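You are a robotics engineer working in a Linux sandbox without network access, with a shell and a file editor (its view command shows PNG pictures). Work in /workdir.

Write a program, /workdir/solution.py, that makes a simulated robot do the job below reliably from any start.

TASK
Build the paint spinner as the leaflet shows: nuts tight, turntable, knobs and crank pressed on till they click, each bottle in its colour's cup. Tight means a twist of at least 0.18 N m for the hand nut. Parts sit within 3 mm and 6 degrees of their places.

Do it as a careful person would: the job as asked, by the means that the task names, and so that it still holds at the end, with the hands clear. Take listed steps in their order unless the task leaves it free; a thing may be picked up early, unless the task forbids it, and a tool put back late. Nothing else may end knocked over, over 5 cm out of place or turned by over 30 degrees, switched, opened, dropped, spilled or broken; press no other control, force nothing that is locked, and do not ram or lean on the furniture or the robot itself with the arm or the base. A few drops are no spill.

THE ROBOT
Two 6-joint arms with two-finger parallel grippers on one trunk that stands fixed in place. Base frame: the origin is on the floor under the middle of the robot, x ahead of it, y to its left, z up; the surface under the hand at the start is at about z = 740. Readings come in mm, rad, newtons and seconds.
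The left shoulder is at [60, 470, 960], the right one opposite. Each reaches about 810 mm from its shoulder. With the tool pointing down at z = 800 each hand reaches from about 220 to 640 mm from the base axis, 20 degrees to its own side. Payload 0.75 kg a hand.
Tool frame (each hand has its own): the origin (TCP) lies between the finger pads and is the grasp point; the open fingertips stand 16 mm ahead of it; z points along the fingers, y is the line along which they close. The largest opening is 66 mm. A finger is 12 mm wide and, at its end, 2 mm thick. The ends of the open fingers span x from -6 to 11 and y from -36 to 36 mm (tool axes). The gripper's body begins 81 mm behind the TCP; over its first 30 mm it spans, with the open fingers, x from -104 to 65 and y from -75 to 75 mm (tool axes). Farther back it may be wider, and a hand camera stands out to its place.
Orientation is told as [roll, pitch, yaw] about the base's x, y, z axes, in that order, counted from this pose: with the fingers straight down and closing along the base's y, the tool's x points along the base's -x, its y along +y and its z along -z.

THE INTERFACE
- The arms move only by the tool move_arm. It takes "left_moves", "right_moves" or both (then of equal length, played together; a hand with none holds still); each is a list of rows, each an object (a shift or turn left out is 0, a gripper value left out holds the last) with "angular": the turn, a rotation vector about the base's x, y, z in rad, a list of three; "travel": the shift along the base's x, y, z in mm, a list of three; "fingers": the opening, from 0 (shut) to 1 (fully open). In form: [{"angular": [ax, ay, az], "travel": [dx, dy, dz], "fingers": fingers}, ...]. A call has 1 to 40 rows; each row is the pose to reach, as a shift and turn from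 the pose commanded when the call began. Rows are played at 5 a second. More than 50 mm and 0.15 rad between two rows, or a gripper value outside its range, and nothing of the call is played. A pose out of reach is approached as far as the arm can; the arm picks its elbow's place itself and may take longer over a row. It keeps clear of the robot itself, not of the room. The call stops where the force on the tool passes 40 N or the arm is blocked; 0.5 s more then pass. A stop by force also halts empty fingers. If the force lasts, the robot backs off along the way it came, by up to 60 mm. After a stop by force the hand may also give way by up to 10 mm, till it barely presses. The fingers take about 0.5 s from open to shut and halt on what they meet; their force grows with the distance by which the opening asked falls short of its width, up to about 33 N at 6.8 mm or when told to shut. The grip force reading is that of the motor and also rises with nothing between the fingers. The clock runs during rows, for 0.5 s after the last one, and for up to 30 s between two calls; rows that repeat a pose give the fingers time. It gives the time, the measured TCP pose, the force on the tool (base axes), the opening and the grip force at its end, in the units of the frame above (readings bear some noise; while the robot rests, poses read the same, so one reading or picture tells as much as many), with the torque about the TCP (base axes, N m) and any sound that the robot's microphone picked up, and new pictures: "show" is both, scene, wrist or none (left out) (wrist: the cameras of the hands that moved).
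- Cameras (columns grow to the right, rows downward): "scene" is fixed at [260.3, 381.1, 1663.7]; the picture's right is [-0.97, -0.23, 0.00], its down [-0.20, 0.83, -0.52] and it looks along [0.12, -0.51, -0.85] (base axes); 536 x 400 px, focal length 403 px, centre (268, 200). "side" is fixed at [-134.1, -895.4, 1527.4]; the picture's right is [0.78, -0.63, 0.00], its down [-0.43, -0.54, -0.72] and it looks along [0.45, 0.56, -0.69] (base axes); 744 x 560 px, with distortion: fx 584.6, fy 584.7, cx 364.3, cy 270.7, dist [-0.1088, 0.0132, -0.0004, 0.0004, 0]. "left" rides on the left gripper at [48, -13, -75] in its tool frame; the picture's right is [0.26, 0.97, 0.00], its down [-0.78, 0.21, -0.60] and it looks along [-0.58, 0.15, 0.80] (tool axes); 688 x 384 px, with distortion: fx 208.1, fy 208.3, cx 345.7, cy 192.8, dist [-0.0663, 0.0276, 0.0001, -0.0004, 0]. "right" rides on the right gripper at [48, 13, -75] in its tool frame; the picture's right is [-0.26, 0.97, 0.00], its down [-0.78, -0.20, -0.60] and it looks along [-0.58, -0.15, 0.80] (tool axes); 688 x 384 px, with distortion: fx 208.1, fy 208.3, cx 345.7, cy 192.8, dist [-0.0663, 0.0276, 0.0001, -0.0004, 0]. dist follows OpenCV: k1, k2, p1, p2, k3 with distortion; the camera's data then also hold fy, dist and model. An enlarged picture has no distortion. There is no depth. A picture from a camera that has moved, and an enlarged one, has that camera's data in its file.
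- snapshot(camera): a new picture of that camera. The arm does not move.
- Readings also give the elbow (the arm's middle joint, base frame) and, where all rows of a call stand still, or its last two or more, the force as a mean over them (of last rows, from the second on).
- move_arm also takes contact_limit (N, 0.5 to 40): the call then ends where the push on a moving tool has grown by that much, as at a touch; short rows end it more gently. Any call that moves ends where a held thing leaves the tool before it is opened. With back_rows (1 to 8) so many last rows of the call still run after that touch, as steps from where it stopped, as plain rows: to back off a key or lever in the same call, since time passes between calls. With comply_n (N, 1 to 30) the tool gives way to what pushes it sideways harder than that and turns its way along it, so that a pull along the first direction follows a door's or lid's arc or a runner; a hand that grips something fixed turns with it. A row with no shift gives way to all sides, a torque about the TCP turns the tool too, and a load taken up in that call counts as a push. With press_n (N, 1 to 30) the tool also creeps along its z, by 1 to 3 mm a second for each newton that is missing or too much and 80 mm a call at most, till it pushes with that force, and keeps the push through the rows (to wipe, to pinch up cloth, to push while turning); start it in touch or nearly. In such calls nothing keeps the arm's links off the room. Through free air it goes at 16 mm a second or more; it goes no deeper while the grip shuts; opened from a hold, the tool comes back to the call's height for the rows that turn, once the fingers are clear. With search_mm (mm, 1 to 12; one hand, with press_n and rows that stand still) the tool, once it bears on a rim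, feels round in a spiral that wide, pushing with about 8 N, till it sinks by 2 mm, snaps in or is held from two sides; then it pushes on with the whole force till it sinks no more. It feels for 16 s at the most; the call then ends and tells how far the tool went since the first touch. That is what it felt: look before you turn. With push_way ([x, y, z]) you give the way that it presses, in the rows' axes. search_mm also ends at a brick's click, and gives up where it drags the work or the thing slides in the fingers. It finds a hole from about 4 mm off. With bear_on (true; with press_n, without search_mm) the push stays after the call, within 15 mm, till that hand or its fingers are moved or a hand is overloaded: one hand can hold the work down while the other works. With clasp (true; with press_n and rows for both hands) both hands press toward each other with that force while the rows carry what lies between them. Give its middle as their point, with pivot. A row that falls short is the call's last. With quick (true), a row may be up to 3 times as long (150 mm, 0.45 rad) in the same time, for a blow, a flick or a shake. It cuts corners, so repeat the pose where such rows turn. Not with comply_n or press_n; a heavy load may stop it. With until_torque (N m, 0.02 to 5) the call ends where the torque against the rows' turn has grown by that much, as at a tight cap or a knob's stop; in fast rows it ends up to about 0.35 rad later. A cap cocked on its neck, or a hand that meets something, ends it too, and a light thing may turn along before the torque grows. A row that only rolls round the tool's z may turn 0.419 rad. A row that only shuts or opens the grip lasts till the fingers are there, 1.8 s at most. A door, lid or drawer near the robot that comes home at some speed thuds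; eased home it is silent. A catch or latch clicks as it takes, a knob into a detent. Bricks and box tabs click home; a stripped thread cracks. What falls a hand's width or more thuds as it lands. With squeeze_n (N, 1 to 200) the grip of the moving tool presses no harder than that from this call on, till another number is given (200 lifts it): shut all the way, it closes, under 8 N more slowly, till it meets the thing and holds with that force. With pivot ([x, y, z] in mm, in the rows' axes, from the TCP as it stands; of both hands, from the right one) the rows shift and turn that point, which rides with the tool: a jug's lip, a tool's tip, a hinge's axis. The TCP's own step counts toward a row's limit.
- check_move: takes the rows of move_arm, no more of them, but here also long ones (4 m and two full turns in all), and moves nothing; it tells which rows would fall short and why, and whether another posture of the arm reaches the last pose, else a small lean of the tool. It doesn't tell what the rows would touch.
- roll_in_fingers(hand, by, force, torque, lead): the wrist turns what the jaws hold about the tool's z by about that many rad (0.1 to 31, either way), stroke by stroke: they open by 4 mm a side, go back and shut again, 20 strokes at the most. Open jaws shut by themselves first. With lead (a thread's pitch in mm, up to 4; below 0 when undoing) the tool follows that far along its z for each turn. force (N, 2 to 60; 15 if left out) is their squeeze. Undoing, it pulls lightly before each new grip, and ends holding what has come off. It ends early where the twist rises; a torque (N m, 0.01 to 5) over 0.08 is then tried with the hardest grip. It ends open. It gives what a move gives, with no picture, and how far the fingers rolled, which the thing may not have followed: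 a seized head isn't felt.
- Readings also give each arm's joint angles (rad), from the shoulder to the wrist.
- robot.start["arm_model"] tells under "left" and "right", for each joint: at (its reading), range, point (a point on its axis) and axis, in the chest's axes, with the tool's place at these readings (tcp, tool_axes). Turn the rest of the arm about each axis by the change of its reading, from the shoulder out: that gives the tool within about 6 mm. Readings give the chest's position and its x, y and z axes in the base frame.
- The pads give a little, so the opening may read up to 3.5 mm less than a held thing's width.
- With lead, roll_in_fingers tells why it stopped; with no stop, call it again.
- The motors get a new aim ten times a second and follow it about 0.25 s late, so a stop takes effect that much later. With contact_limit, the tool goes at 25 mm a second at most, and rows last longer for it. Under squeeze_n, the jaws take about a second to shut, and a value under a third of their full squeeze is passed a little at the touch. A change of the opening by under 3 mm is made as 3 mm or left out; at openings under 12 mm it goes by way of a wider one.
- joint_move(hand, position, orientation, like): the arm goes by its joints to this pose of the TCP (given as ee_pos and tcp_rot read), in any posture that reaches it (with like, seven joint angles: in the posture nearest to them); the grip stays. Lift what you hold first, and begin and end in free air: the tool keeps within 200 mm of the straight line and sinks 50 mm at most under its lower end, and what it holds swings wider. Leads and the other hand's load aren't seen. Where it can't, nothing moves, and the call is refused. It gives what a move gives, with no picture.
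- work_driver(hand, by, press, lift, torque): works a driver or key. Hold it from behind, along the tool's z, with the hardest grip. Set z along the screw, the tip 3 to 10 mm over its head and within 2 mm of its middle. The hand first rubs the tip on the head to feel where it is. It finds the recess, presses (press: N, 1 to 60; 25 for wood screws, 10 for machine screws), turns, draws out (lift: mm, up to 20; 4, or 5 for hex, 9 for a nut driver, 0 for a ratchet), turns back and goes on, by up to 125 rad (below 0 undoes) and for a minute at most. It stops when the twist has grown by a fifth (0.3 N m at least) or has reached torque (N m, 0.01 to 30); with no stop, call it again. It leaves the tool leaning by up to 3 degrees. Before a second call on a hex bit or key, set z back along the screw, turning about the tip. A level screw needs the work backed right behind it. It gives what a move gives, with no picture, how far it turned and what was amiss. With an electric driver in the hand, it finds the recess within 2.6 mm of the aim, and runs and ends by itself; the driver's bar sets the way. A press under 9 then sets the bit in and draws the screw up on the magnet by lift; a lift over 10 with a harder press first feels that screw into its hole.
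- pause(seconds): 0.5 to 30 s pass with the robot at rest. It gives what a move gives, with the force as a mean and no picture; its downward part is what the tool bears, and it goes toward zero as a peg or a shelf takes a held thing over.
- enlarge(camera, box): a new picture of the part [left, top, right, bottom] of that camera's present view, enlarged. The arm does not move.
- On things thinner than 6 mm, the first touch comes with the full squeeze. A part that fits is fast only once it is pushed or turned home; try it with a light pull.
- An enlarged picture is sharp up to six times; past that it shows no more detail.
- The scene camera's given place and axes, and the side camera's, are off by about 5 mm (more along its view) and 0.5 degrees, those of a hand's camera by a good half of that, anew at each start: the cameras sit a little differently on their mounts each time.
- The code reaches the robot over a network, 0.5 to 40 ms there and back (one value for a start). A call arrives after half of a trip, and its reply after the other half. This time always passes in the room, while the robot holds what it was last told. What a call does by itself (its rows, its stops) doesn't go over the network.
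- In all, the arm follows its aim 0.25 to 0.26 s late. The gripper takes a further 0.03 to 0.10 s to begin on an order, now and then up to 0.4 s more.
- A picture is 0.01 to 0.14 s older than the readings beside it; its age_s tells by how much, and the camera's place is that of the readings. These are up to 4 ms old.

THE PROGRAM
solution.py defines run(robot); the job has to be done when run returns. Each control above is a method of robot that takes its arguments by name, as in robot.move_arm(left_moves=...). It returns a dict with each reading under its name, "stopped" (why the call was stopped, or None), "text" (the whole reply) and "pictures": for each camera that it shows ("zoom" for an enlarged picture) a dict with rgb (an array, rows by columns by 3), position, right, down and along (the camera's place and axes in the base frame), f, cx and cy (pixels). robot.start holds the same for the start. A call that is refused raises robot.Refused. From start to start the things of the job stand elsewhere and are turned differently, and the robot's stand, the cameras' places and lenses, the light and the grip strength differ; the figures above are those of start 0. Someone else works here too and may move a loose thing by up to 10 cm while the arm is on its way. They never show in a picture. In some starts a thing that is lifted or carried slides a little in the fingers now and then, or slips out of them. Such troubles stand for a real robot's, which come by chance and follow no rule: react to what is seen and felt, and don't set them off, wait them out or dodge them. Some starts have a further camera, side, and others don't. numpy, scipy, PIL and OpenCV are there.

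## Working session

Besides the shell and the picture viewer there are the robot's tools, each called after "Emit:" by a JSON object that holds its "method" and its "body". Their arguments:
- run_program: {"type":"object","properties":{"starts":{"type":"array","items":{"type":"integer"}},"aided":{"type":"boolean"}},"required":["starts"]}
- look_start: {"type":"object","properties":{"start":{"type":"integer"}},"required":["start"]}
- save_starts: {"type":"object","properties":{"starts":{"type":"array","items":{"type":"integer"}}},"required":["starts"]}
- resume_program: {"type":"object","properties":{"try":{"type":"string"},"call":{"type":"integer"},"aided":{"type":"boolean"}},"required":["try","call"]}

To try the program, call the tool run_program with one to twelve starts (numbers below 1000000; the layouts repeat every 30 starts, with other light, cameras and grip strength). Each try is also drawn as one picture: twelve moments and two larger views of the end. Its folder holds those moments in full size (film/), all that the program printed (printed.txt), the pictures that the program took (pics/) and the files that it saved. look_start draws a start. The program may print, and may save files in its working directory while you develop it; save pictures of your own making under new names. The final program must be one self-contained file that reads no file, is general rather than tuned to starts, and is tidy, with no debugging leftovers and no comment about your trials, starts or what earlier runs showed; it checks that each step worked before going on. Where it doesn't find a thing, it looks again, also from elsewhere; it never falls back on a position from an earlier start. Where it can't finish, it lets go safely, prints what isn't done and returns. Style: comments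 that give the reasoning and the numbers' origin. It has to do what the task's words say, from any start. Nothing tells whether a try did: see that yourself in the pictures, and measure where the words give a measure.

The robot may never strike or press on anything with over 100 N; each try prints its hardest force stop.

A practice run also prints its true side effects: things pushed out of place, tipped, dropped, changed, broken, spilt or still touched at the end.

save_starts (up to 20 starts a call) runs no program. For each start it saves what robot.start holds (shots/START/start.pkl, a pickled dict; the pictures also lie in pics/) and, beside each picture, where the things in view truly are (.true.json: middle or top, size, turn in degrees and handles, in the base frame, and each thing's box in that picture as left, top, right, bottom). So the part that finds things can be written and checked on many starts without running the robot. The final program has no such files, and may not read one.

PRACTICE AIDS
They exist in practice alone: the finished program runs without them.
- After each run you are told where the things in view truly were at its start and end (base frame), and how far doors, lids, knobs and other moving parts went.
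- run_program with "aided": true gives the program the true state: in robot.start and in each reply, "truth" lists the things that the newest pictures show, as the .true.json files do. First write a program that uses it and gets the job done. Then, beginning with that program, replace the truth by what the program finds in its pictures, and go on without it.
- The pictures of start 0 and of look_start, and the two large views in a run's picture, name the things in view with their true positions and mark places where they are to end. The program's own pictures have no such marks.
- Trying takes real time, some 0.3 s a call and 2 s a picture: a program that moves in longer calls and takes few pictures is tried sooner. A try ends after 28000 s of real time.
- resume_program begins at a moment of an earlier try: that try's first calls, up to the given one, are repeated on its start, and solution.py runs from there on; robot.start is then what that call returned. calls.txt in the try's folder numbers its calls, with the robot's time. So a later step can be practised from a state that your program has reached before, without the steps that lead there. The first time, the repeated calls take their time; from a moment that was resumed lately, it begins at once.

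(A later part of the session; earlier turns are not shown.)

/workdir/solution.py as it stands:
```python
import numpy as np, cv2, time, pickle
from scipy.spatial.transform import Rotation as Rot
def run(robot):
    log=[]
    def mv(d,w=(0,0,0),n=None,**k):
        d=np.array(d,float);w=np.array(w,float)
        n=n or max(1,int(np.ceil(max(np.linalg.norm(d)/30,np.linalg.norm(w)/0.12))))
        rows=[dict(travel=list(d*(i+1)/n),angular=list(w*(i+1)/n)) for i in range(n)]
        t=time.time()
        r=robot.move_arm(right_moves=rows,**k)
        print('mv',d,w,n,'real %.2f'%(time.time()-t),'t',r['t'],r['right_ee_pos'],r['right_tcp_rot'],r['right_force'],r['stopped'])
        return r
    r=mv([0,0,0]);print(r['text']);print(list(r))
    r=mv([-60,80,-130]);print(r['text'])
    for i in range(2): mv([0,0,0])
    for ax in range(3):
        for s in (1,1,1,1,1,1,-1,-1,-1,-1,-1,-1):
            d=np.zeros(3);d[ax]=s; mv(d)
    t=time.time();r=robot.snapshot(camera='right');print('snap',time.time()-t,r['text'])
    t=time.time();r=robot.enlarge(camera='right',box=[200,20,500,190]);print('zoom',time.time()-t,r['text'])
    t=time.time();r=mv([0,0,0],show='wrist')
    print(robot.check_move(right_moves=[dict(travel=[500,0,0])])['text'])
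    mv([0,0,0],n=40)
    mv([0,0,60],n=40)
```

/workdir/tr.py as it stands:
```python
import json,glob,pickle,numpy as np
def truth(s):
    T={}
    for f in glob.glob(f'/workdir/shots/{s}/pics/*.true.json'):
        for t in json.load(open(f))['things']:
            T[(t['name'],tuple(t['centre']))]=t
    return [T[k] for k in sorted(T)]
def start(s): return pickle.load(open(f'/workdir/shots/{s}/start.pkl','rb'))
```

```bash
cd /workdir; mkdir -p src exp
cat > exp/k0.py <<'E'
import numpy as np, cv2, time, pickle
from scipy.spatial.transform import Rotation as Rot
def rx(a): c,s=np.cos(a),np.sin(a); return np.array([[1,0,0],[0,c,-s],[0,s,c]])
def ry(a): c,s=np.cos(a),np.sin(a); return np.array([[c,0,s],[0,1,0],[-s,0,c]])
def rz(a): c,s=np.cos(a),np.sin(a); return np.array([[c,-s,0],[s,c,0],[0,0,1]])
def T(R=np.eye(3),p=(0,0,0)):
    M=np.eye(4);M[:3,:3]=R;M[:3,3]=p;return M
DOWN=np.diag([-1.,1,-1]); C=np.array([[0,0,1.],[0,1,0],[-1,0,0]])
SH={'right':np.array([60,-470,960.]),'left':np.array([60,470,960.])}
UP=np.array([59.55,0,300.]);FORE=300.;HAND=199.7
LO=np.array([-3.05,-1.81,0.035,-3.05,-1.83,-3.05]);HI=np.array([3.05,1.22,3.1,3.05,2.19,3.05])
def fk(h,q):
    A=rz(q[0])@ry(q[1]);B=A@ry(q[2]-np.pi/2);W=B@rx(q[3])@ry(q[4])@rx(q[5])
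    return T(W@C,SH[h]+A@UP+B[:,0]*FORE+W[:,0]*HAND)
def ik(h,M):
    w=M[:3,3]-M[:3,2]*HAND-SH[h];q0=np.arctan2(w[1],w[0]);r=np.hypot(w[0],w[1]);d=np.linalg.norm(w);L=np.linalg.norm(UP)
    if d>L+FORE-0.5: return None
    a=np.arccos((L*L+d*d-FORE**2)/(2*L*d));b=np.arccos((L*L+FORE**2-d*d)/(2*L*FORE));o=np.arctan2(UP[0],UP[2])
    q1=np.arctan2(r,w[2])-a-o;q2=np.pi-b+o
    W=(rz(q0)@ry(q1+q2-np.pi/2)).T@M[:3,:3]@C.T
    return np.array([q0,q1,q2,np.arctan2(W[1,0],-W[2,0]),np.arccos(W[0,0]),np.arctan2(W[0,1],W[0,2])])
def readq(h,r):
    q=np.array(r[h+'_joint angles'])[[0,1,3,4,5,6]]
    return q*(np.array([-1,1,1,-1,1,-1]) if h=='left' else 1)
def readT(h,r): return T(Rot.from_euler('xyz',r[h+'_tcp_rot']).as_matrix()@DOWN,r[h+'_ee_pos'])
def ori(yaw,lean,side=0): return rz(yaw)@ry(-lean)@rx(side)@DOWN
class Arm:
    def __init__(s,robot,h,log):
        s.r=robot;s.h=h;s.log=log;s.cmd=readT(h,robot.start);s.last=robot.start
    def rows(s,Ms,f=None):
        out=[]
        for M in Ms:
            d=dict(travel=list(M[:3,3]-s.cmd[:3,3]),angular=list(Rot.from_matrix(M[:3,:3]@s.cmd[:3,:3].T).as_rotvec()))
            if f is not None:d['fingers']=f
            out.append(d)
        return out
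    def play(s,Ms,f=None,**k):
        r=s.r.move_arm(**{s.h+'_moves':s.rows(Ms,f)},**k);s.cmd=Ms[-1].copy();s.last=r
        s.log.append(dict(h=s.h,cmd=s.cmd.copy(),n=len(Ms),r={a:b for a,b in r.items() if a!='pictures'},pics=r.get('pictures')))
        if r['stopped']:print('STOP',r['stopped'])
        return r
    def go(s,M,f=None,step=45,hold=0,**k):
        qa,qb=ik(s.h,s.cmd),ik(s.h,M)
        n=1
        while True:
            Ms=[]
            for i in range(n+1):
                X=fk(s.h,qa+(qb-qa)*i/n);X[:3,3]=s.cmd[:3,3]+(M[:3,3]-s.cmd[:3,3])*i/n;Ms.append(X)
            if all(np.linalg.norm(a[:3,3]-b[:3,3])<step and Rot.from_matrix(a[:3,:3]@b[:3,:3].T).magnitude()<0.145 for a,b in zip(Ms,Ms[1:])):break
            n+=1
        Ms=Ms[1:]+[M]*hold
        while len(Ms)>40: s.play(Ms[:40],f);Ms=Ms[40:]
        return s.play(Ms,f,**k)
    def pic(s,box=None,cam=None,tag=''):
        cam=cam or s.h
        r=s.r.enlarge(camera=cam,box=[int(b) for b in box]) if box is not None else s.r.snapshot(camera=cam)
        p=list(r['pictures'].values())[0]
        s.log.append(dict(h=s.h,cam=cam,tag=tag,pic=p,last={a:b for a,b in s.last.items() if a!='pictures'},truth=r.get('truth')));return p
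def proj(p,X):
    v=(np.asarray(X)-p['position'])@np.array([p['right'],p['down'],p['along']]).T
    xy=v[...,:2]/v[...,2:]
    if 'dist' in p:
        r2=(xy**2).sum(-1,keepdims=True);xy=xy*(1+p['dist'][0]*r2+p['dist'][1]*r2*r2)
    return xy*p['f']+[p['cx'],p['cy']]
E
cat > exp/e1.py <<'E'
def run(robot):
    log=[];t0=time.time();print('began',time.strftime('%X'))
    print(type(robot.start['truth']),str(robot.start['truth'])[:300])
    th=robot.start['truth']
    if isinstance(th,dict): th=th['things']
    b=[t for t in th if t['name']=='spinner base'][0];c=np.array(b['centre']);c[2]=745
    A=Arm(robot,'right',log)
    r=robot.joint_move(hand='right',position=list(A.cmd[:3,3]-[30,0,20]),orientation=[0,0,0]);print(r['text'])
    A.cmd=T(DOWN,A.cmd[:3,3]-[30,0,20]);A.last=r
    rng=np.random.default_rng(1)
    az=np.arctan2(c[1]+470,c[0]-60);u=np.array([np.cos(az),np.sin(az),0])
    n=0
    while n<26:
        yaw=az+rng.uniform(-1,1)*(0.5 if n<14 else 2.0);lean=rng.uniform(-0.35,0.6)
        R=ori(yaw,lean)
        view=R@np.array([-0.8,0,0.6])*0+R@np.array([-0.2,0,0.98])
        p=c-view*rng.uniform(130,220)+np.r_[rng.uniform(-40,40,2),0]
        if p[2]<875 or p[0]>c[0]+20 or (p-c)@u>0: continue
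        M=T(R,p);q=ik('right',M)
        if q is None or (q<LO+.1).any() or (q>HI-.1).any() or q[2]<0.7 or q[4]<0.3 or np.hypot(*(p-R[:,2]*200-SH['right'])[:2])<200: continue
        A.go(M,f=1.0,hold=1);A.pic(tag='cal');n+=1
        if n in (3,6,9,12):
            A.pic([150,0,540,218],tag='zoom')
        if n in(2,5,16):
            for cam in('scene','side'):
                uv=proj(robot.start['pictures'][cam],p-R[:,2]*70);A.pic([max(0,uv[0]-110),max(0,uv[1]-85),uv[0]+110,uv[1]+85],cam,tag='grip') if 0<uv[0]<420 and 0<uv[1]<310 else 0
    pickle.dump(log,open('log.pkl','wb'));print('ended',time.strftime('%X'),time.time()-t0)
E
cat exp/k0.py exp/e1.py > solution.py; python3 - <<'E'
from solution import *
from tr import *
for s in (0,5):
  d=start(s)
  for h in('left','right'):
    q=readq(h,d);print(np.round(fk(h,q)-readT(h,d),3)[:3].tolist(),np.round(ik(h,readT(h,d))-q,4))
E
```

```text
[[0.0, -0.0, -0.002, -0.017], [-0.0, 0.0, -0.0, 0.083], [0.002, -0.0, 0.0, 0.184]] [-0.0007 -0.0001  0.0008  0.0015 -0.0012 -0.0005]
[[-0.0, -0.0, 0.001, -0.159], [-0.0, -0.0, -0.001, -0.278], [-0.001, -0.001, -0.0, 0.311]] [ 0.0002  0.0011 -0.0005  0.0007 -0.0002  0.0003]
[[0.0, 0.0, -0.001, -0.154], [0.0, 0.0, -0.001, -0.18], [0.001, -0.001, -0.0, -0.05]] [-0.0003  0.0001 -0.0003  0.0017  0.0007 -0.0003]
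[[0.0, 0.001, -0.001, 0.104], [0.001, -0.0, -0.001, -0.348], [0.001, -0.001, 0.0, 0.035]] [ 0.001  -0.0005  0.0007 -0.0003 -0.0016 -0.0001]
```

Emit:
{"method": "run_program", "body": {"starts": [0,1,4,17], "aided": true}}

```text
start 0: the program ran to its end; ended at 56 s after 63 calls; force stops 0; side effects: none; picture: runs/005_start0/film.png
truly, at the start (base frame, mm): spinner base middle [434.0, -289.0, 771.0], turned -26.0 degrees; crank gear middle [482.0, -549.0, 776.0], turned -98.0 degrees; double gear middle [364.0, -532.0, 762.0], turned -98.0 degrees; spindle gear middle [406.0, -94.0, 778.0], turned -11.0 degrees; spacer middle [370.0, -68.0, 763.0], turned -98.0 degrees; spacer middle [285.0, -424.0, 749.0], turned 7.0 degrees; gear bridge middle [359.0, -701.0, 762.0], turned -8.0 degrees; splash guard middle [585.0, 84.0, 768.0], turned -172.0 degrees; paper dish middle [345.0, 169.0, 753.0], turned -98.0 degrees; squeeze bottle middle [566.0, -670.0, 752.0], turned -104.0 degrees; squeeze bottle middle [596.0, -595.0, 778.0], turned -102.0 degrees; squeeze bottle middle [306.0, -622.0, 783.0], turned 49.0 degrees; hand nut middle [400.0, 73.0, 753.0], turned -21.0 degrees; hand nut middle [269.0, -500.0, 753.0], turned -142.0 degrees; crank middle [245.0, -593.0, 756.0], turned 94.0 degrees; crank grip middle [351.0, -754.0, 748.0], turned 49.0 degrees
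truly, at the end (base frame, mm): spinner base middle [434.0, -289.0, 771.0], turned -26.0 degrees; crank gear middle [482.0, -549.0, 776.0], turned -98.0 degrees; double gear middle [364.0, -532.0, 762.0], turned -98.0 degrees; spindle gear middle [406.0, -94.0, 778.0], turned -11.0 degrees; spacer middle [370.0, -68.0, 763.0], turned -98.0 degrees; spacer middle [285.0, -424.0, 749.0], turned 7.0 degrees; gear bridge middle [359.0, -701.0, 762.0], turned -8.0 degrees; splash guard middle [585.0, 84.0, 768.0], turned -172.0 degrees; paper dish middle [345.0, 169.0, 753.0], turned -98.0 degrees; squeeze bottle middle [566.0, -670.0, 752.0], turned -104.0 degrees; squeeze bottle middle [596.0, -595.0, 778.0], turned -102.0 degrees; squeeze bottle middle [306.0, -622.0, 783.0], turned 49.0 degrees; hand nut middle [400.0, 73.0, 753.0], turned -21.0 degrees; hand nut middle [269.0, -500.0, 753.0], turned -142.0 degrees; crank middle [245.0, -593.0, 756.0], turned 94.0 degrees; crank grip middle [351.0, -754.0, 748.0], turned 49.0 degrees
began 12:06:58
<class 'list'> [{'name': 'spinner base', 'centre': [434.0, -289.0, 771.0], 'size': [310.0, 170.0, 63.0], 'yaw': -26.0, 'tilt': 0, 'foot_top_z': [740.0, 803.0]}, {'name': 'crank gear', 'centre': [482.0, -549.0, 776.0], 'size': [95.0, 94.0, 60.0], 'yaw': -98.0, 'tilt': 0, 'foot_top_z': [746.0, 806.0]}, {'name': 'dou
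t: 1.0
left_ee_pos: [280.9, 75.3, 1050.9]
left_tcp_rot: [0.014, 0.005, 0.0]
left_force: [-2.3, 2.4, -1.1]
left_moment: [-0.13, -0.01, 0.02]
left_grip_width: 66.0
left_finger_force: 0.0
left_joint angles: [1.061, 0.34, 0.0, 1.138, -0.002, 1.677, 1.061]
left_elbow: [135.8, 334.1, 1222.9]
right_ee_pos: [431.3, -375.4, 998.6]
right_tcp_rot: [-0.012, 0.033, 0.002]
right_force: [3.3, 1.1, 0.6]
right_moment: [-0.01, 0.06, 0.03]
right_grip_width: 66.0
right_finger_force: 0.0
right_joint angles: [0.251, 0.12, 0.0, 1.627, -0.003, 1.431, 0.25]
right_elbow: [151.9, -445.9, 1250.9]
chest position: [0.0, -0.1, 960.0]
chest axes: [[1.0, 0.0, 0.0], [0.0, 1.0, 0.0], [0.0, 0.0, 1.0]]
ended 12:08:49 110.51667428016663

start 1: the program ran to its end; ended at 57 s after 63 calls; force stops 0; side effects: none; picture: runs/005_start1/film.png
truly, at the start (base frame, mm): spinner base middle [432.0, -273.0, 771.0], turned 161.0 degrees; crank gear middle [497.0, -532.0, 776.0], turned -100.0 degrees; double gear middle [379.0, -512.0, 762.0], turned -100.0 degrees; spindle gear middle [481.0, -78.0, 778.0], turned -92.0 degrees; spacer middle [394.0, -43.0, 763.0], turned -95.0 degrees; spacer middle [312.0, -406.0, 757.0], turned 7.0 degrees; gear bridge middle [370.0, -681.0, 762.0], turned -10.0 degrees; splash guard middle [564.0, 96.0, 768.0], turned -95.0 degrees; paper dish middle [344.0, 114.0, 753.0], turned 0.0 degrees; squeeze bottle middle [513.0, -613.0, 783.0], turned -54.0 degrees; squeeze bottle middle [622.0, -580.0, 778.0], turned -118.0 degrees; squeeze bottle middle [345.0, -582.0, 783.0], turned 85.0 degrees; hand nut middle [357.0, -16.0, 753.0], turned -9.0 degrees; hand nut middle [283.0, -509.0, 753.0], turned 98.0 degrees; crank middle [270.0, -570.0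, 756.0], turned -10.0 degrees; crank grip middle [253.0, -613.0, 754.0], turned -136.0 degrees
truly, at the end (base frame, mm): spinner base middle [432.0, -273.0, 771.0], turned 161.0 degrees; crank gear middle [497.0, -532.0, 776.0], turned -100.0 degrees; double gear middle [379.0, -512.0, 762.0], turned -100.0 degrees; spindle gear middle [481.0, -78.0, 778.0], turned -92.0 degrees; spacer middle [394.0, -43.0, 763.0], turned -95.0 degrees; spacer middle [312.0, -406.0, 757.0], turned 7.0 degrees; gear bridge middle [370.0, -681.0, 762.0], turned -10.0 degrees; splash guard middle [564.0, 96.0, 768.0], turned -95.0 degrees; paper dish middle [344.0, 114.0, 753.0], turned 0.0 degrees; squeeze bottle middle [513.0, -613.0, 783.0], turned -54.0 degrees; squeeze bottle middle [622.0, -580.0, 778.0], turned -118.0 degrees; squeeze bottle middle [345.0, -582.0, 783.0], turned 85.0 degrees; hand nut middle [357.0, -16.0, 753.0], turned -9.0 degrees; crank middle [270.0, -570.0, 756.0], turned -10.0 degrees; crank grip middle [253.0, -613.0, 754.0], turned -136.0 degrees; turntable middle [574.0, -47.0, 757.0], turned 85.0 degrees
began 12:06:57
<class 'list'> [{'name': 'spinner base', 'centre': [432.0, -273.0, 771.0], 'size': [310.0, 170.0, 63.0], 'yaw': 161.0, 'tilt': 0, 'foot_top_z': [740.0, 803.0]}, {'name': 'crank gear', 'centre': [497.0, -532.0, 776.0], 'size': [95.0, 94.0, 60.0], 'yaw': -100.0, 'tilt': 0, 'foot_top_z': [746.0, 806.0]}, {'name': 'do
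t: 1.0
left_ee_pos: [347.8, 68.1, 1004.1]
left_tcp_rot: [0.014, 0.009, 0.0]
left_force: [1.9, -2.3, 2.6]
left_moment: [0.09, 0.09, 0.03]
left_grip_width: 66.1
left_finger_force: 0.0
left_joint angles: [0.949, 0.506, 0.0, 1.028, 0.0, 1.623, 0.948]
left_elbow: [174.9, 308.8, 1193.0]
right_ee_pos: [275.8, -183.4, 1044.0]
right_tcp_rot: [-0.024, 0.016, -0.002]
right_force: [3.0, 4.5, 0.3]
right_moment: [-0.11, 0.04, 0.04]
right_grip_width: 66.1
right_finger_force: 0.0
right_joint angles: [0.927, 0.019, 0.0, 1.604, -0.002, 1.55, 0.927]
right_elbow: [99.1, -418.0, 1259.0]
chest position: [-0.0, -0.2, 959.9]
chest axes: [[1.0, 0.0, 0.0], [0.0, 1.0, 0.0], [0.0, 0.0, 1.0]]
ended 12:08:46 108.55116271972656

start 4: the program ran to its end; ended at 51 s after 63 calls; force stops 0; side effects: none; picture: runs/005_start4/film.png
truly, at the start (base frame, mm): spinner base middle [467.0, -191.0, 771.0], turned -91.0 degrees; crank gear middle [543.0, -437.0, 776.0], turned -91.0 degrees; double gear middle [423.0, -436.0, 762.0], turned -91.0 degrees; spindle gear middle [430.0, 29.0, 778.0], turned -91.0 degrees; spacer middle [292.0, 26.0, 763.0], turned 41.0 degrees; spacer middle [341.0, -317.0, 757.0], turned -174.0 degrees; gear bridge middle [441.0, -604.0, 762.0], turned -1.0 degrees; splash guard middle [546.0, 205.0, 768.0], turned 173.0 degrees; paper dish middle [367.0, 190.0, 753.0], turned -91.0 degrees; squeeze bottle middle [751.0, -515.0, 778.0], turned 87.0 degrees; squeeze bottle middle [629.0, -459.0, 778.0], turned -160.0 degrees; squeeze bottle middle [400.0, -531.0, 783.0], turned 21.0 degrees; hand nut middle [480.0, 41.0, 753.0], turned -131.0 degrees; hand nut middle [284.0, -437.0, 753.0], turned 75.0 degrees; crank middle [323.0, -549.0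, 756.0], turned 163.0 degrees; crank grip middle [322.0, -655.0, 748.0], turned 26.0 degrees
truly, at the end (base frame, mm): spinner base middle [467.0, -191.0, 771.0], turned -91.0 degrees; crank gear middle [543.0, -437.0, 776.0], turned -91.0 degrees; double gear middle [423.0, -436.0, 762.0], turned -91.0 degrees; spindle gear middle [430.0, 29.0, 778.0], turned -91.0 degrees; spacer middle [292.0, 26.0, 763.0], turned 41.0 degrees; spacer middle [341.0, -317.0, 757.0], turned -174.0 degrees; gear bridge middle [441.0, -604.0, 762.0], turned -1.0 degrees; splash guard middle [546.0, 205.0, 768.0], turned 173.0 degrees; paper dish middle [367.0, 190.0, 753.0], turned -91.0 degrees; squeeze bottle middle [751.0, -515.0, 778.0], turned 87.0 degrees; squeeze bottle middle [629.0, -459.0, 778.0], turned -160.0 degrees; squeeze bottle middle [400.0, -531.0, 783.0], turned 21.0 degrees; hand nut middle [480.0, 41.0, 753.0], turned -131.0 degrees; hand nut middle [284.0, -437.0, 753.0], turned 75.0 degrees; crank middle [323.0, -549.0, 756.0], turned 163.0 degrees; crank grip middle [322.0, -655.0, 748.0], turned 26.0 degrees
began 12:07:00
<class 'list'> [{'name': 'spinner base', 'centre': [467.0, -191.0, 771.0], 'size': [310.0, 170.0, 63.0], 'yaw': -91.0, 'tilt': 0, 'foot_top_z': [740.0, 803.0]}, {'name': 'crank gear', 'centre': [543.0, -437.0, 776.0], 'size': [95.0, 94.0, 60.0], 'yaw': -91.0, 'tilt': 0, 'foot_top_z': [746.0, 806.0]}, {'name': 'dou
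t: 1.0
left_ee_pos: [341.1, 96.2, 993.9]
left_tcp_rot: [0.012, 0.007, 0.0]
left_force: [0.2, -0.7, 0.6]
left_moment: [0.03, 0.07, 0.02]
left_grip_width: 66.1
left_finger_force: 0.1
left_joint angles: [0.927, 0.398, 0.0, 1.237, 0.0, 1.52, 0.925]
left_elbow: [163.0, 333.0, 1213.1]
right_ee_pos: [339.8, -199.5, 1007.9]
right_tcp_rot: [-0.024, 0.023, 0.0]
right_force: [3.6, 4.0, 1.7]
right_moment: [-0.11, 0.09, 0.01]
right_grip_width: 66.1
right_finger_force: 0.0
right_joint angles: [0.77, 0.133, 0.0, 1.578, -0.002, 1.464, 0.77]
right_elbow: [131.3, -401.1, 1249.0]
chest position: [0.0, 0.0, 959.9]
chest axes: [[1.0, 0.0, 0.0], [0.0, 1.0, 0.0], [0.0, 0.0, 1.0]]
ended 12:08:38 98.33391880989075

start 17: the program ran to its end; ended at 56 s after 63 calls; force stops 0; side effects: none; picture: runs/005_start17/film.png
truly, at the start (base frame, mm): spinner base middle [412.0, -336.0, 771.0], turned -3.0 degrees; crank gear middle [467.0, -561.0, 776.0], turned -99.0 degrees; double gear middle [349.0, -541.0, 762.0], turned -99.0 degrees; spindle gear middle [289.0, -94.0, 778.0], turned -104.0 degrees; spacer middle [364.0, -78.0, 763.0], turned -99.0 degrees; spacer middle [282.0, -482.0, 763.0], turned 174.0 degrees; gear bridge middle [342.0, -711.0, 762.0], turned -9.0 degrees; splash guard middle [619.0, 65.0, 768.0], turned 72.0 degrees; paper dish middle [385.0, 86.0, 753.0], turned -99.0 degrees; squeeze bottle middle [565.0, -648.0, 778.0], turned 105.0 degrees; squeeze bottle middle [484.0, -681.0, 783.0], turned 30.0 degrees; squeeze bottle middle [378.0, -625.0, 783.0], turned -80.0 degrees; hand nut middle [276.0, 16.0, 748.0], turned 147.0 degrees; hand nut middle [239.0, -534.0, 753.0], turned 81.0 degrees; crank middle [295.0, -631.0, 756.0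], turned 66.0 degrees; crank grip middle [375.0, -771.0, 748.0], turned 56.0 degrees
truly, at the end (base frame, mm): spinner base middle [412.0, -336.0, 771.0], turned -3.0 degrees; crank gear middle [467.0, -561.0, 776.0], turned -99.0 degrees; double gear middle [349.0, -541.0, 762.0], turned -99.0 degrees; spindle gear middle [289.0, -94.0, 778.0], turned -104.0 degrees; spacer middle [364.0, -78.0, 763.0], turned -99.0 degrees; spacer middle [282.0, -482.0, 763.0], turned 174.0 degrees; gear bridge middle [342.0, -711.0, 762.0], turned -9.0 degrees; splash guard middle [619.0, 65.0, 768.0], turned 72.0 degrees; paper dish middle [385.0, 86.0, 753.0], turned -99.0 degrees; squeeze bottle middle [565.0, -648.0, 778.0], turned 105.0 degrees; squeeze bottle middle [484.0, -681.0, 783.0], turned 30.0 degrees; squeeze bottle middle [378.0, -625.0, 783.0], turned -80.0 degrees; hand nut middle [276.0, 16.0, 748.0], turned 147.0 degrees; hand nut middle [239.0, -534.0, 753.0], turned 81.0 degrees; crank middle [295.0, -631.0, 756.0], turned 66.0 degrees; crank grip middle [375.0, -771.0, 748.0], turned 56.0 degrees
began 12:06:58
<class 'list'> [{'name': 'spinner base', 'centre': [412.0, -336.0, 771.0], 'size': [310.0, 170.0, 63.0], 'yaw': -3.0, 'tilt': 0, 'foot_top_z': [740.0, 803.0]}, {'name': 'crank gear', 'centre': [467.0, -561.0, 776.0], 'size': [95.0, 94.0, 60.0], 'yaw': -99.0, 'tilt': 0, 'foot_top_z': [746.0, 806.0]}, {'name': 'doub
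t: 1.0
left_ee_pos: [352.6, 39.9, 979.7]
left_tcp_rot: [0.015, 0.007, 0.0]
left_force: [1.3, -2.0, 0.6]
left_moment: [0.05, 0.06, -0.02]
left_grip_width: 66.0
left_finger_force: 0.0
left_joint angles: [0.976, 0.627, 0.0, 0.908, -0.003, 1.627, 0.974]
left_elbow: [186.0, 285.0, 1167.8]
right_ee_pos: [334.7, -364.3, 977.1]
right_tcp_rot: [-0.013, 0.026, 0.003]
right_force: [4.0, 0.9, 0.6]
right_moment: [-0.01, 0.08, -0.01]
right_grip_width: 66.0
right_finger_force: 0.0
right_joint angles: [0.368, -0.152, 0.0, 2.023, -0.002, 1.3, 0.365]
right_elbow: [73.3, -465.1, 1266.2]
chest position: [-0.1, 0.1, 959.7]
chest axes: [[1.0, 0.0, 0.0], [0.0, 1.0, 0.0], [0.0, 0.0, 1.0]]
ended 12:08:49 110.66995143890381
```

```bash
cd /workdir
cat > mont.py <<'E'
import cv2,numpy as np
def mont(ims,fn,cols=2,w=None,labels=None):
    ims=[i.copy() for i in ims]
    if w: ims=[cv2.resize(i,(w,int(i.shape[0]*w/i.shape[1])),interpolation=cv2.INTER_AREA if w<i.shape[1] else cv2.INTER_CUBIC) for i in ims]
    H=max(i.shape[0] for i in ims);W=max(i.shape[1] for i in ims)
    rows=(len(ims)+cols-1)//cols;o=np.zeros((rows*H,cols*W,3),np.uint8)
    for k,i in enumerate(ims):
        i=np.ascontiguousarray(i)
        if labels: cv2.putText(i,str(labels[k]),(4,16),0,0.5,(0,255,255),1,cv2.LINE_AA)
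        o[k//cols*H:k//cols*H+i.shape[0],k%cols*W:k%cols*W+i.shape[1]]=i
    cv2.imwrite(fn,o[:,:,::-1],[cv2.IMWRITE_JPEG_QUALITY,92] if fn.endswith('jpg') else [])
E
python3 - <<'E'
import pickle,numpy as np
from mont import *
g=[];z=[]
for s in (0,1,4,17):
    L=pickle.load(open(f'runs/005_start{s}/log.pkl','rb'))
    g+=[(l['pic']['rgb']/255.)**0.6*255 for l in L if l.get('tag')=='grip']
    z+=[l['pic']['rgb'] for l in L if l.get('tag')=='cal'][2:20:9]
mont([i.astype(np.uint8) for i in g[:9]],'v/a.jpg',3,500)
mont(z[:6],'v/b.jpg',2)
E
```

```text
(no output)
```

View /workdir/v/a.jpg

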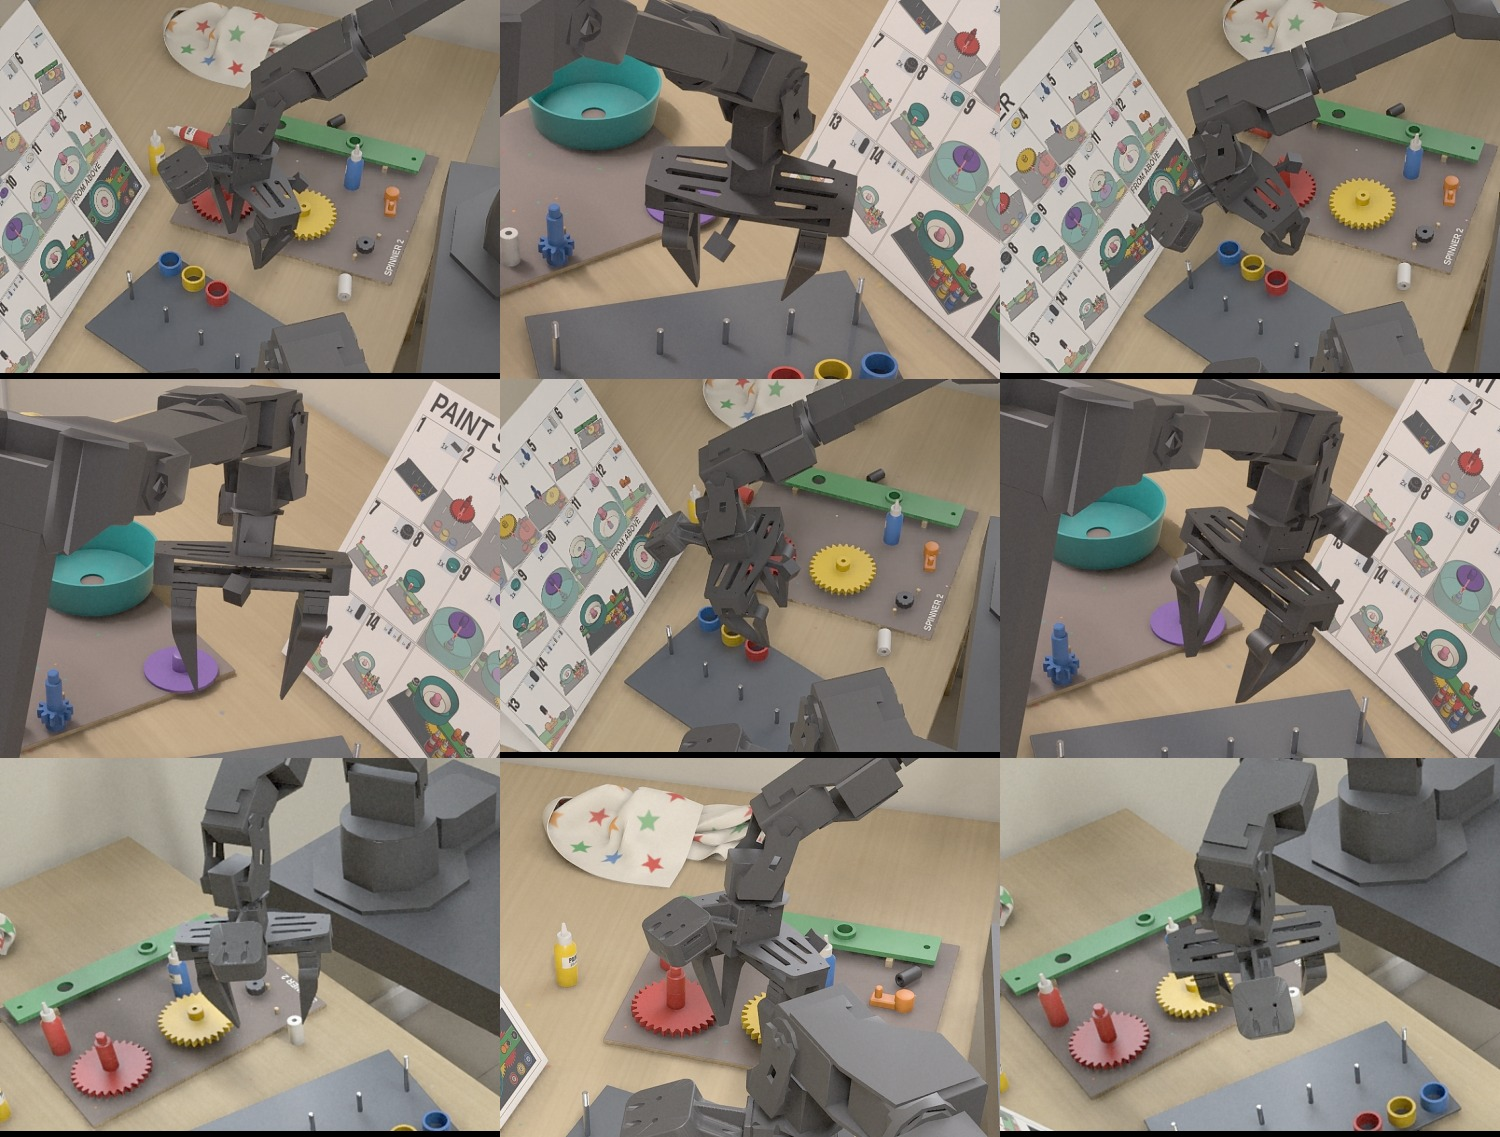

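View /workdir/v/b.jpg

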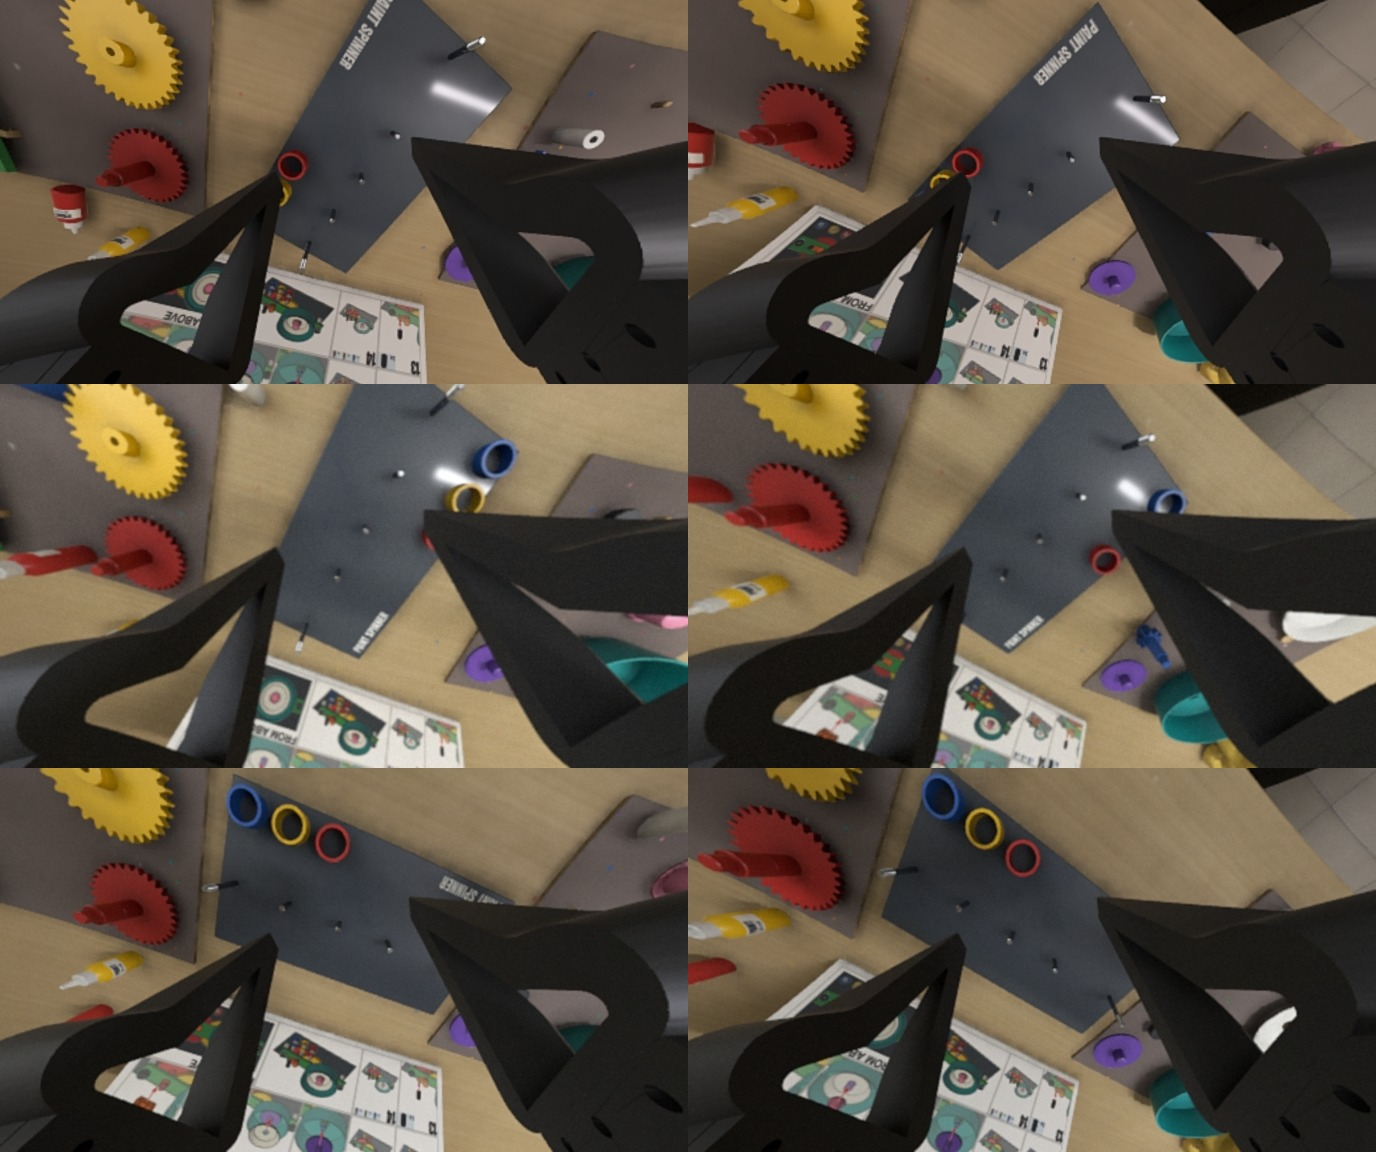

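```bash
cd /workdir; cat > exp/e2.py <<'E'
def run(robot):
    log=[];th=list(robot.start['truth'])
    A=Arm(robot,'right',log);B=Arm(robot,'left',log)
    for cam in('scene','side'):
        p=robot.start['pictures'][cam];hsv=cv2.cvtColor(p['rgb'],cv2.COLOR_RGB2HSV)
        H,W=hsv.shape[:2]
        extra=[]
        g=[t for t in th if t['name']=='splash guard'][0]['centre']
        for nm,m in(('turntable',(hsv[...,0]>125)&(hsv[...,0]<145)&(hsv[...,1]>110)),('knob',(hsv[...,0]>158)&(hsv[...,0]<177)&(hsv[...,1]>70)&(hsv[...,1]<150)&(hsv[...,2]>120))):
            n,lab,st,ce=cv2.connectedComponentsWithStats(m.astype(np.uint8))
            if n>1: extra.append((nm,ce[1+np.argmax(st[1:,4])],80 if nm=='turntable' else 40))
        for nm,uv,sz in [(t['name'],proj(p,t['centre']),max(t['size'])) for t in th]+extra:
            w=max(W/6,sz*p['f']/1000*1.35);h=w*H/W
            x=np.clip(uv[0]-w/2,0,W-w);y=np.clip(uv[1]-h/2,0,H-h)
            A.pic([x,y,x+w,y+h],cam,tag=nm)
    pickle.dump(log,open('log.pkl','wb'))
E
cat exp/k0.py exp/e2.py > solution.py
```

```text
(no output)
```

Emit:
{"method": "run_program", "body": {"starts": [1,11,28], "aided": true}}

```text
start 1: the program ran to its end; ended at 2 s after 36 calls; force stops 0; side effects: none; picture: runs/006_start1/film.png
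truly, at the start (base frame, mm): spinner base middle [432.0, -273.0, 771.0], turned 161.0 degrees; crank gear middle [497.0, -532.0, 776.0], turned -100.0 degrees; double gear middle [379.0, -512.0, 762.0], turned -100.0 degrees; spindle gear middle [481.0, -78.0, 778.0], turned -92.0 degrees; spacer middle [394.0, -43.0, 763.0], turned -95.0 degrees; spacer middle [312.0, -406.0, 757.0], turned 7.0 degrees; gear bridge middle [370.0, -681.0, 762.0], turned -10.0 degrees; splash guard middle [564.0, 96.0, 768.0], turned -95.0 degrees; paper dish middle [344.0, 114.0, 753.0], turned 0.0 degrees; squeeze bottle middle [513.0, -613.0, 783.0], turned -54.0 degrees; squeeze bottle middle [622.0, -580.0, 778.0], turned -118.0 degrees; squeeze bottle middle [345.0, -582.0, 783.0], turned 85.0 degrees; hand nut middle [357.0, -16.0, 753.0], turned -9.0 degrees; hand nut middle [283.0, -509.0, 753.0], turned 98.0 degrees; crank middle [270.0, -570.0, 756.0], turned -10.0 degrees; crank grip middle [253.0, -613.0, 754.0], turned -136.0 degrees
truly, at the end (base frame, mm): spinner base middle [432.0, -273.0, 771.0], turned 161.0 degrees; crank gear middle [497.0, -532.0, 776.0], turned -100.0 degrees; double gear middle [379.0, -512.0, 762.0], turned -100.0 degrees; spindle gear middle [481.0, -78.0, 778.0], turned -92.0 degrees; spacer middle [394.0, -43.0, 763.0], turned -95.0 degrees; spacer middle [312.0, -406.0, 757.0], turned 7.0 degrees; gear bridge middle [370.0, -681.0, 762.0], turned -10.0 degrees; splash guard middle [564.0, 96.0, 768.0], turned -95.0 degrees; paper dish middle [344.0, 114.0, 753.0], turned 0.0 degrees; squeeze bottle middle [513.0, -613.0, 783.0], turned -54.0 degrees; squeeze bottle middle [622.0, -580.0, 778.0], turned -118.0 degrees; squeeze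 bottle middle [345.0, -582.0, 783.0], turned 85.0 degrees; hand nut middle [357.0, -16.0, 753.0], turned -9.0 degrees; hand nut middle [283.0, -509.0, 753.0], turned 98.0 degrees; crank middle [270.0, -570.0, 756.0], turned -10.0 degrees; crank grip middle [253.0, -613.0, 754.0], turned -136.0 degrees

start 11: the program ran to its end; ended at 1 s after 36 calls; force stops 0; side effects: none; picture: runs/006_start11/film.png
truly, at the start (base frame, mm): spinner base middle [400.0, -311.0, 771.0], turned 172.0 degrees; crank gear middle [426.0, -584.0, 776.0], turned -104.0 degrees; double gear middle [310.0, -555.0, 762.0], turned -104.0 degrees; spindle gear middle [291.0, -184.0, 756.0], turned -15.0 degrees; spacer middle [461.0, -146.0, 763.0], turned -6.0 degrees; spacer middle [240.0, -478.0, 763.0], turned -150.0 degrees; gear bridge middle [288.0, -722.0, 762.0], turned -14.0 degrees; splash guard middle [651.0, 21.0, 767.0], turned -110.0 degrees; paper dish middle [362.0, 123.0, 753.0], turned 32.0 degrees; squeeze bottle middle [521.0, -707.0, 778.0], turned -149.0 degrees; squeeze bottle middle [430.0, -685.0, 783.0], turned 3.0 degrees; squeeze bottle middle [330.0, -668.0, 783.0], turned -179.0 degrees; hand nut middle [290.0, -44.0, 753.0], turned 66.0 degrees; hand nut middle [201.0, -537.0, 753.0], turned 76.0 degrees; crank middle [193.0, -636.0, 756.0], turned -18.0 degrees; crank grip middle [258.0, -639.0, 760.0], turned 76.0 degrees
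truly, at the end (base frame, mm): spinner base middle [400.0, -311.0, 771.0], turned 172.0 degrees; crank gear middle [426.0, -584.0, 776.0], turned -104.0 degrees; double gear middle [310.0, -555.0, 762.0], turned -104.0 degrees; spindle gear middle [291.0, -184.0, 756.0], turned -15.0 degrees; spacer middle [461.0, -146.0, 763.0], turned -6.0 degrees; spacer middle [240.0, -478.0, 763.0], turned -150.0 degrees; gear bridge middle [288.0, -722.0, 762.0], turned -14.0 degrees; splash guard middle [651.0, 21.0, 767.0], turned -110.0 degrees; paper dish middle [362.0, 123.0, 753.0], turned 32.0 degrees; squeeze bottle middle [521.0, -707.0, 778.0], turned -149.0 degrees; squeeze bottle middle [430.0, -685.0, 783.0], turned 3.0 degrees; squeeze bottle middle [330.0, -668.0, 783.0], turned -179.0 degrees; hand nut middle [290.0, -44.0, 753.0], turned 66.0 degrees; hand nut middle [201.0, -537.0, 753.0], turned 76.0 degrees; crank middle [193.0, -636.0, 756.0], turned -18.0 degrees; crank grip middle [258.0, -639.0, 760.0], turned 76.0 degrees

start 28: the program ran to its end; ended at 0 s after 36 calls; force stops 0; side effects: none; picture: runs/006_start28/film.png
truly, at the start (base frame, mm): spinner base middle [486.0, -234.0, 771.0], turned -12.0 degrees; crank gear middle [585.0, -469.0, 776.0], turned -90.0 degrees; double gear middle [465.0, -468.0, 762.0], turned -90.0 degrees; spindle gear middle [512.0, -40.0, 778.0], turned 142.0 degrees; spacer middle [406.0, -72.0, 749.0], turned 8.0 degrees; spacer middle [375.0, -428.0, 763.0], turned -90.0 degrees; gear bridge middle [467.0, -630.0, 762.0], turned 0.0 degrees; splash guard middle [572.0, 101.0, 768.0], turned -151.0 degrees; paper dish middle [349.0, 210.0, 753.0], turned -40.0 degrees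; squeeze bottle middle [711.0, -555.0, 778.0], turned -87.0 degrees; squeeze bottle middle [766.0, -474.0, 778.0], turned 163.0 degrees; squeeze bottle middle [494.0, -565.0, 783.0], turned -90.0 degrees; hand nut middle [340.0, 72.0, 753.0], turned 95.0 degrees; hand nut middle [355.0, -477.0, 753.0], turned 90.0 degrees; crank middle [338.0, -558.0, 756.0], turned -171.0 degrees; crank grip middle [449.0, -578.0, 754.0], turned -169.0 degrees
truly, at the end (base frame, mm): spinner base middle [486.0, -234.0, 771.0], turned -12.0 degrees; crank gear middle [585.0, -469.0, 776.0], turned -90.0 degrees; double gear middle [465.0, -468.0, 762.0], turned -90.0 degrees; spindle gear middle [512.0, -40.0, 778.0], turned 142.0 degrees; spacer middle [406.0, -72.0, 749.0], turned 8.0 degrees; spacer middle [375.0, -428.0, 763.0], turned -90.0 degrees; gear bridge middle [467.0, -630.0, 762.0], turned 0.0 degrees; splash guard middle [572.0, 101.0, 768.0], turned -151.0 degrees; paper dish middle [349.0, 210.0, 753.0], turned -40.0 degrees; squeeze bottle middle [711.0, -555.0, 778.0], turned -87.0 degrees; squeeze bottle middle [766.0, -474.0, 778.0], turned 163.0 degrees; squeeze bottle middle [494.0, -565.0, 783.0], turned -90.0 degrees; hand nut middle [340.0, 72.0, 753.0], turned 95.0 degrees; hand nut middle [355.0, -477.0, 753.0], turned 90.0 degrees; crank middle [338.0, -558.0, 756.0], turned -171.0 degrees; crank grip middle [449.0, -578.0, 754.0], turned -169.0 degrees
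```

```bash
cd /workdir; python3 - <<'E'
import pickle,numpy as np
from mont import *
ims={}
for s in (1,11,28):
    L=pickle.load(open(f'runs/006_start{s}/log.pkl','rb'))
    for i,l in enumerate(L):
        im=l['pic']['rgb'];H,W=im.shape[:2];im=im[:,(W-H)//2:(W+H)//2]
        ims[(s,l['cam'],l['tag'],i)]=((im/255.)**0.7*255).astype(np.uint8)
for s in (1,11):
  k=[k for k in ims if k[0]==s and k[1]=='side' and k[2]!='spinner base']
  mont([ims[a] for a in k],f'v/p{s}.jpg',5,330,['%s %d'%(a[2],a[3]) for a in k])
E
```

```text
(no output)
```

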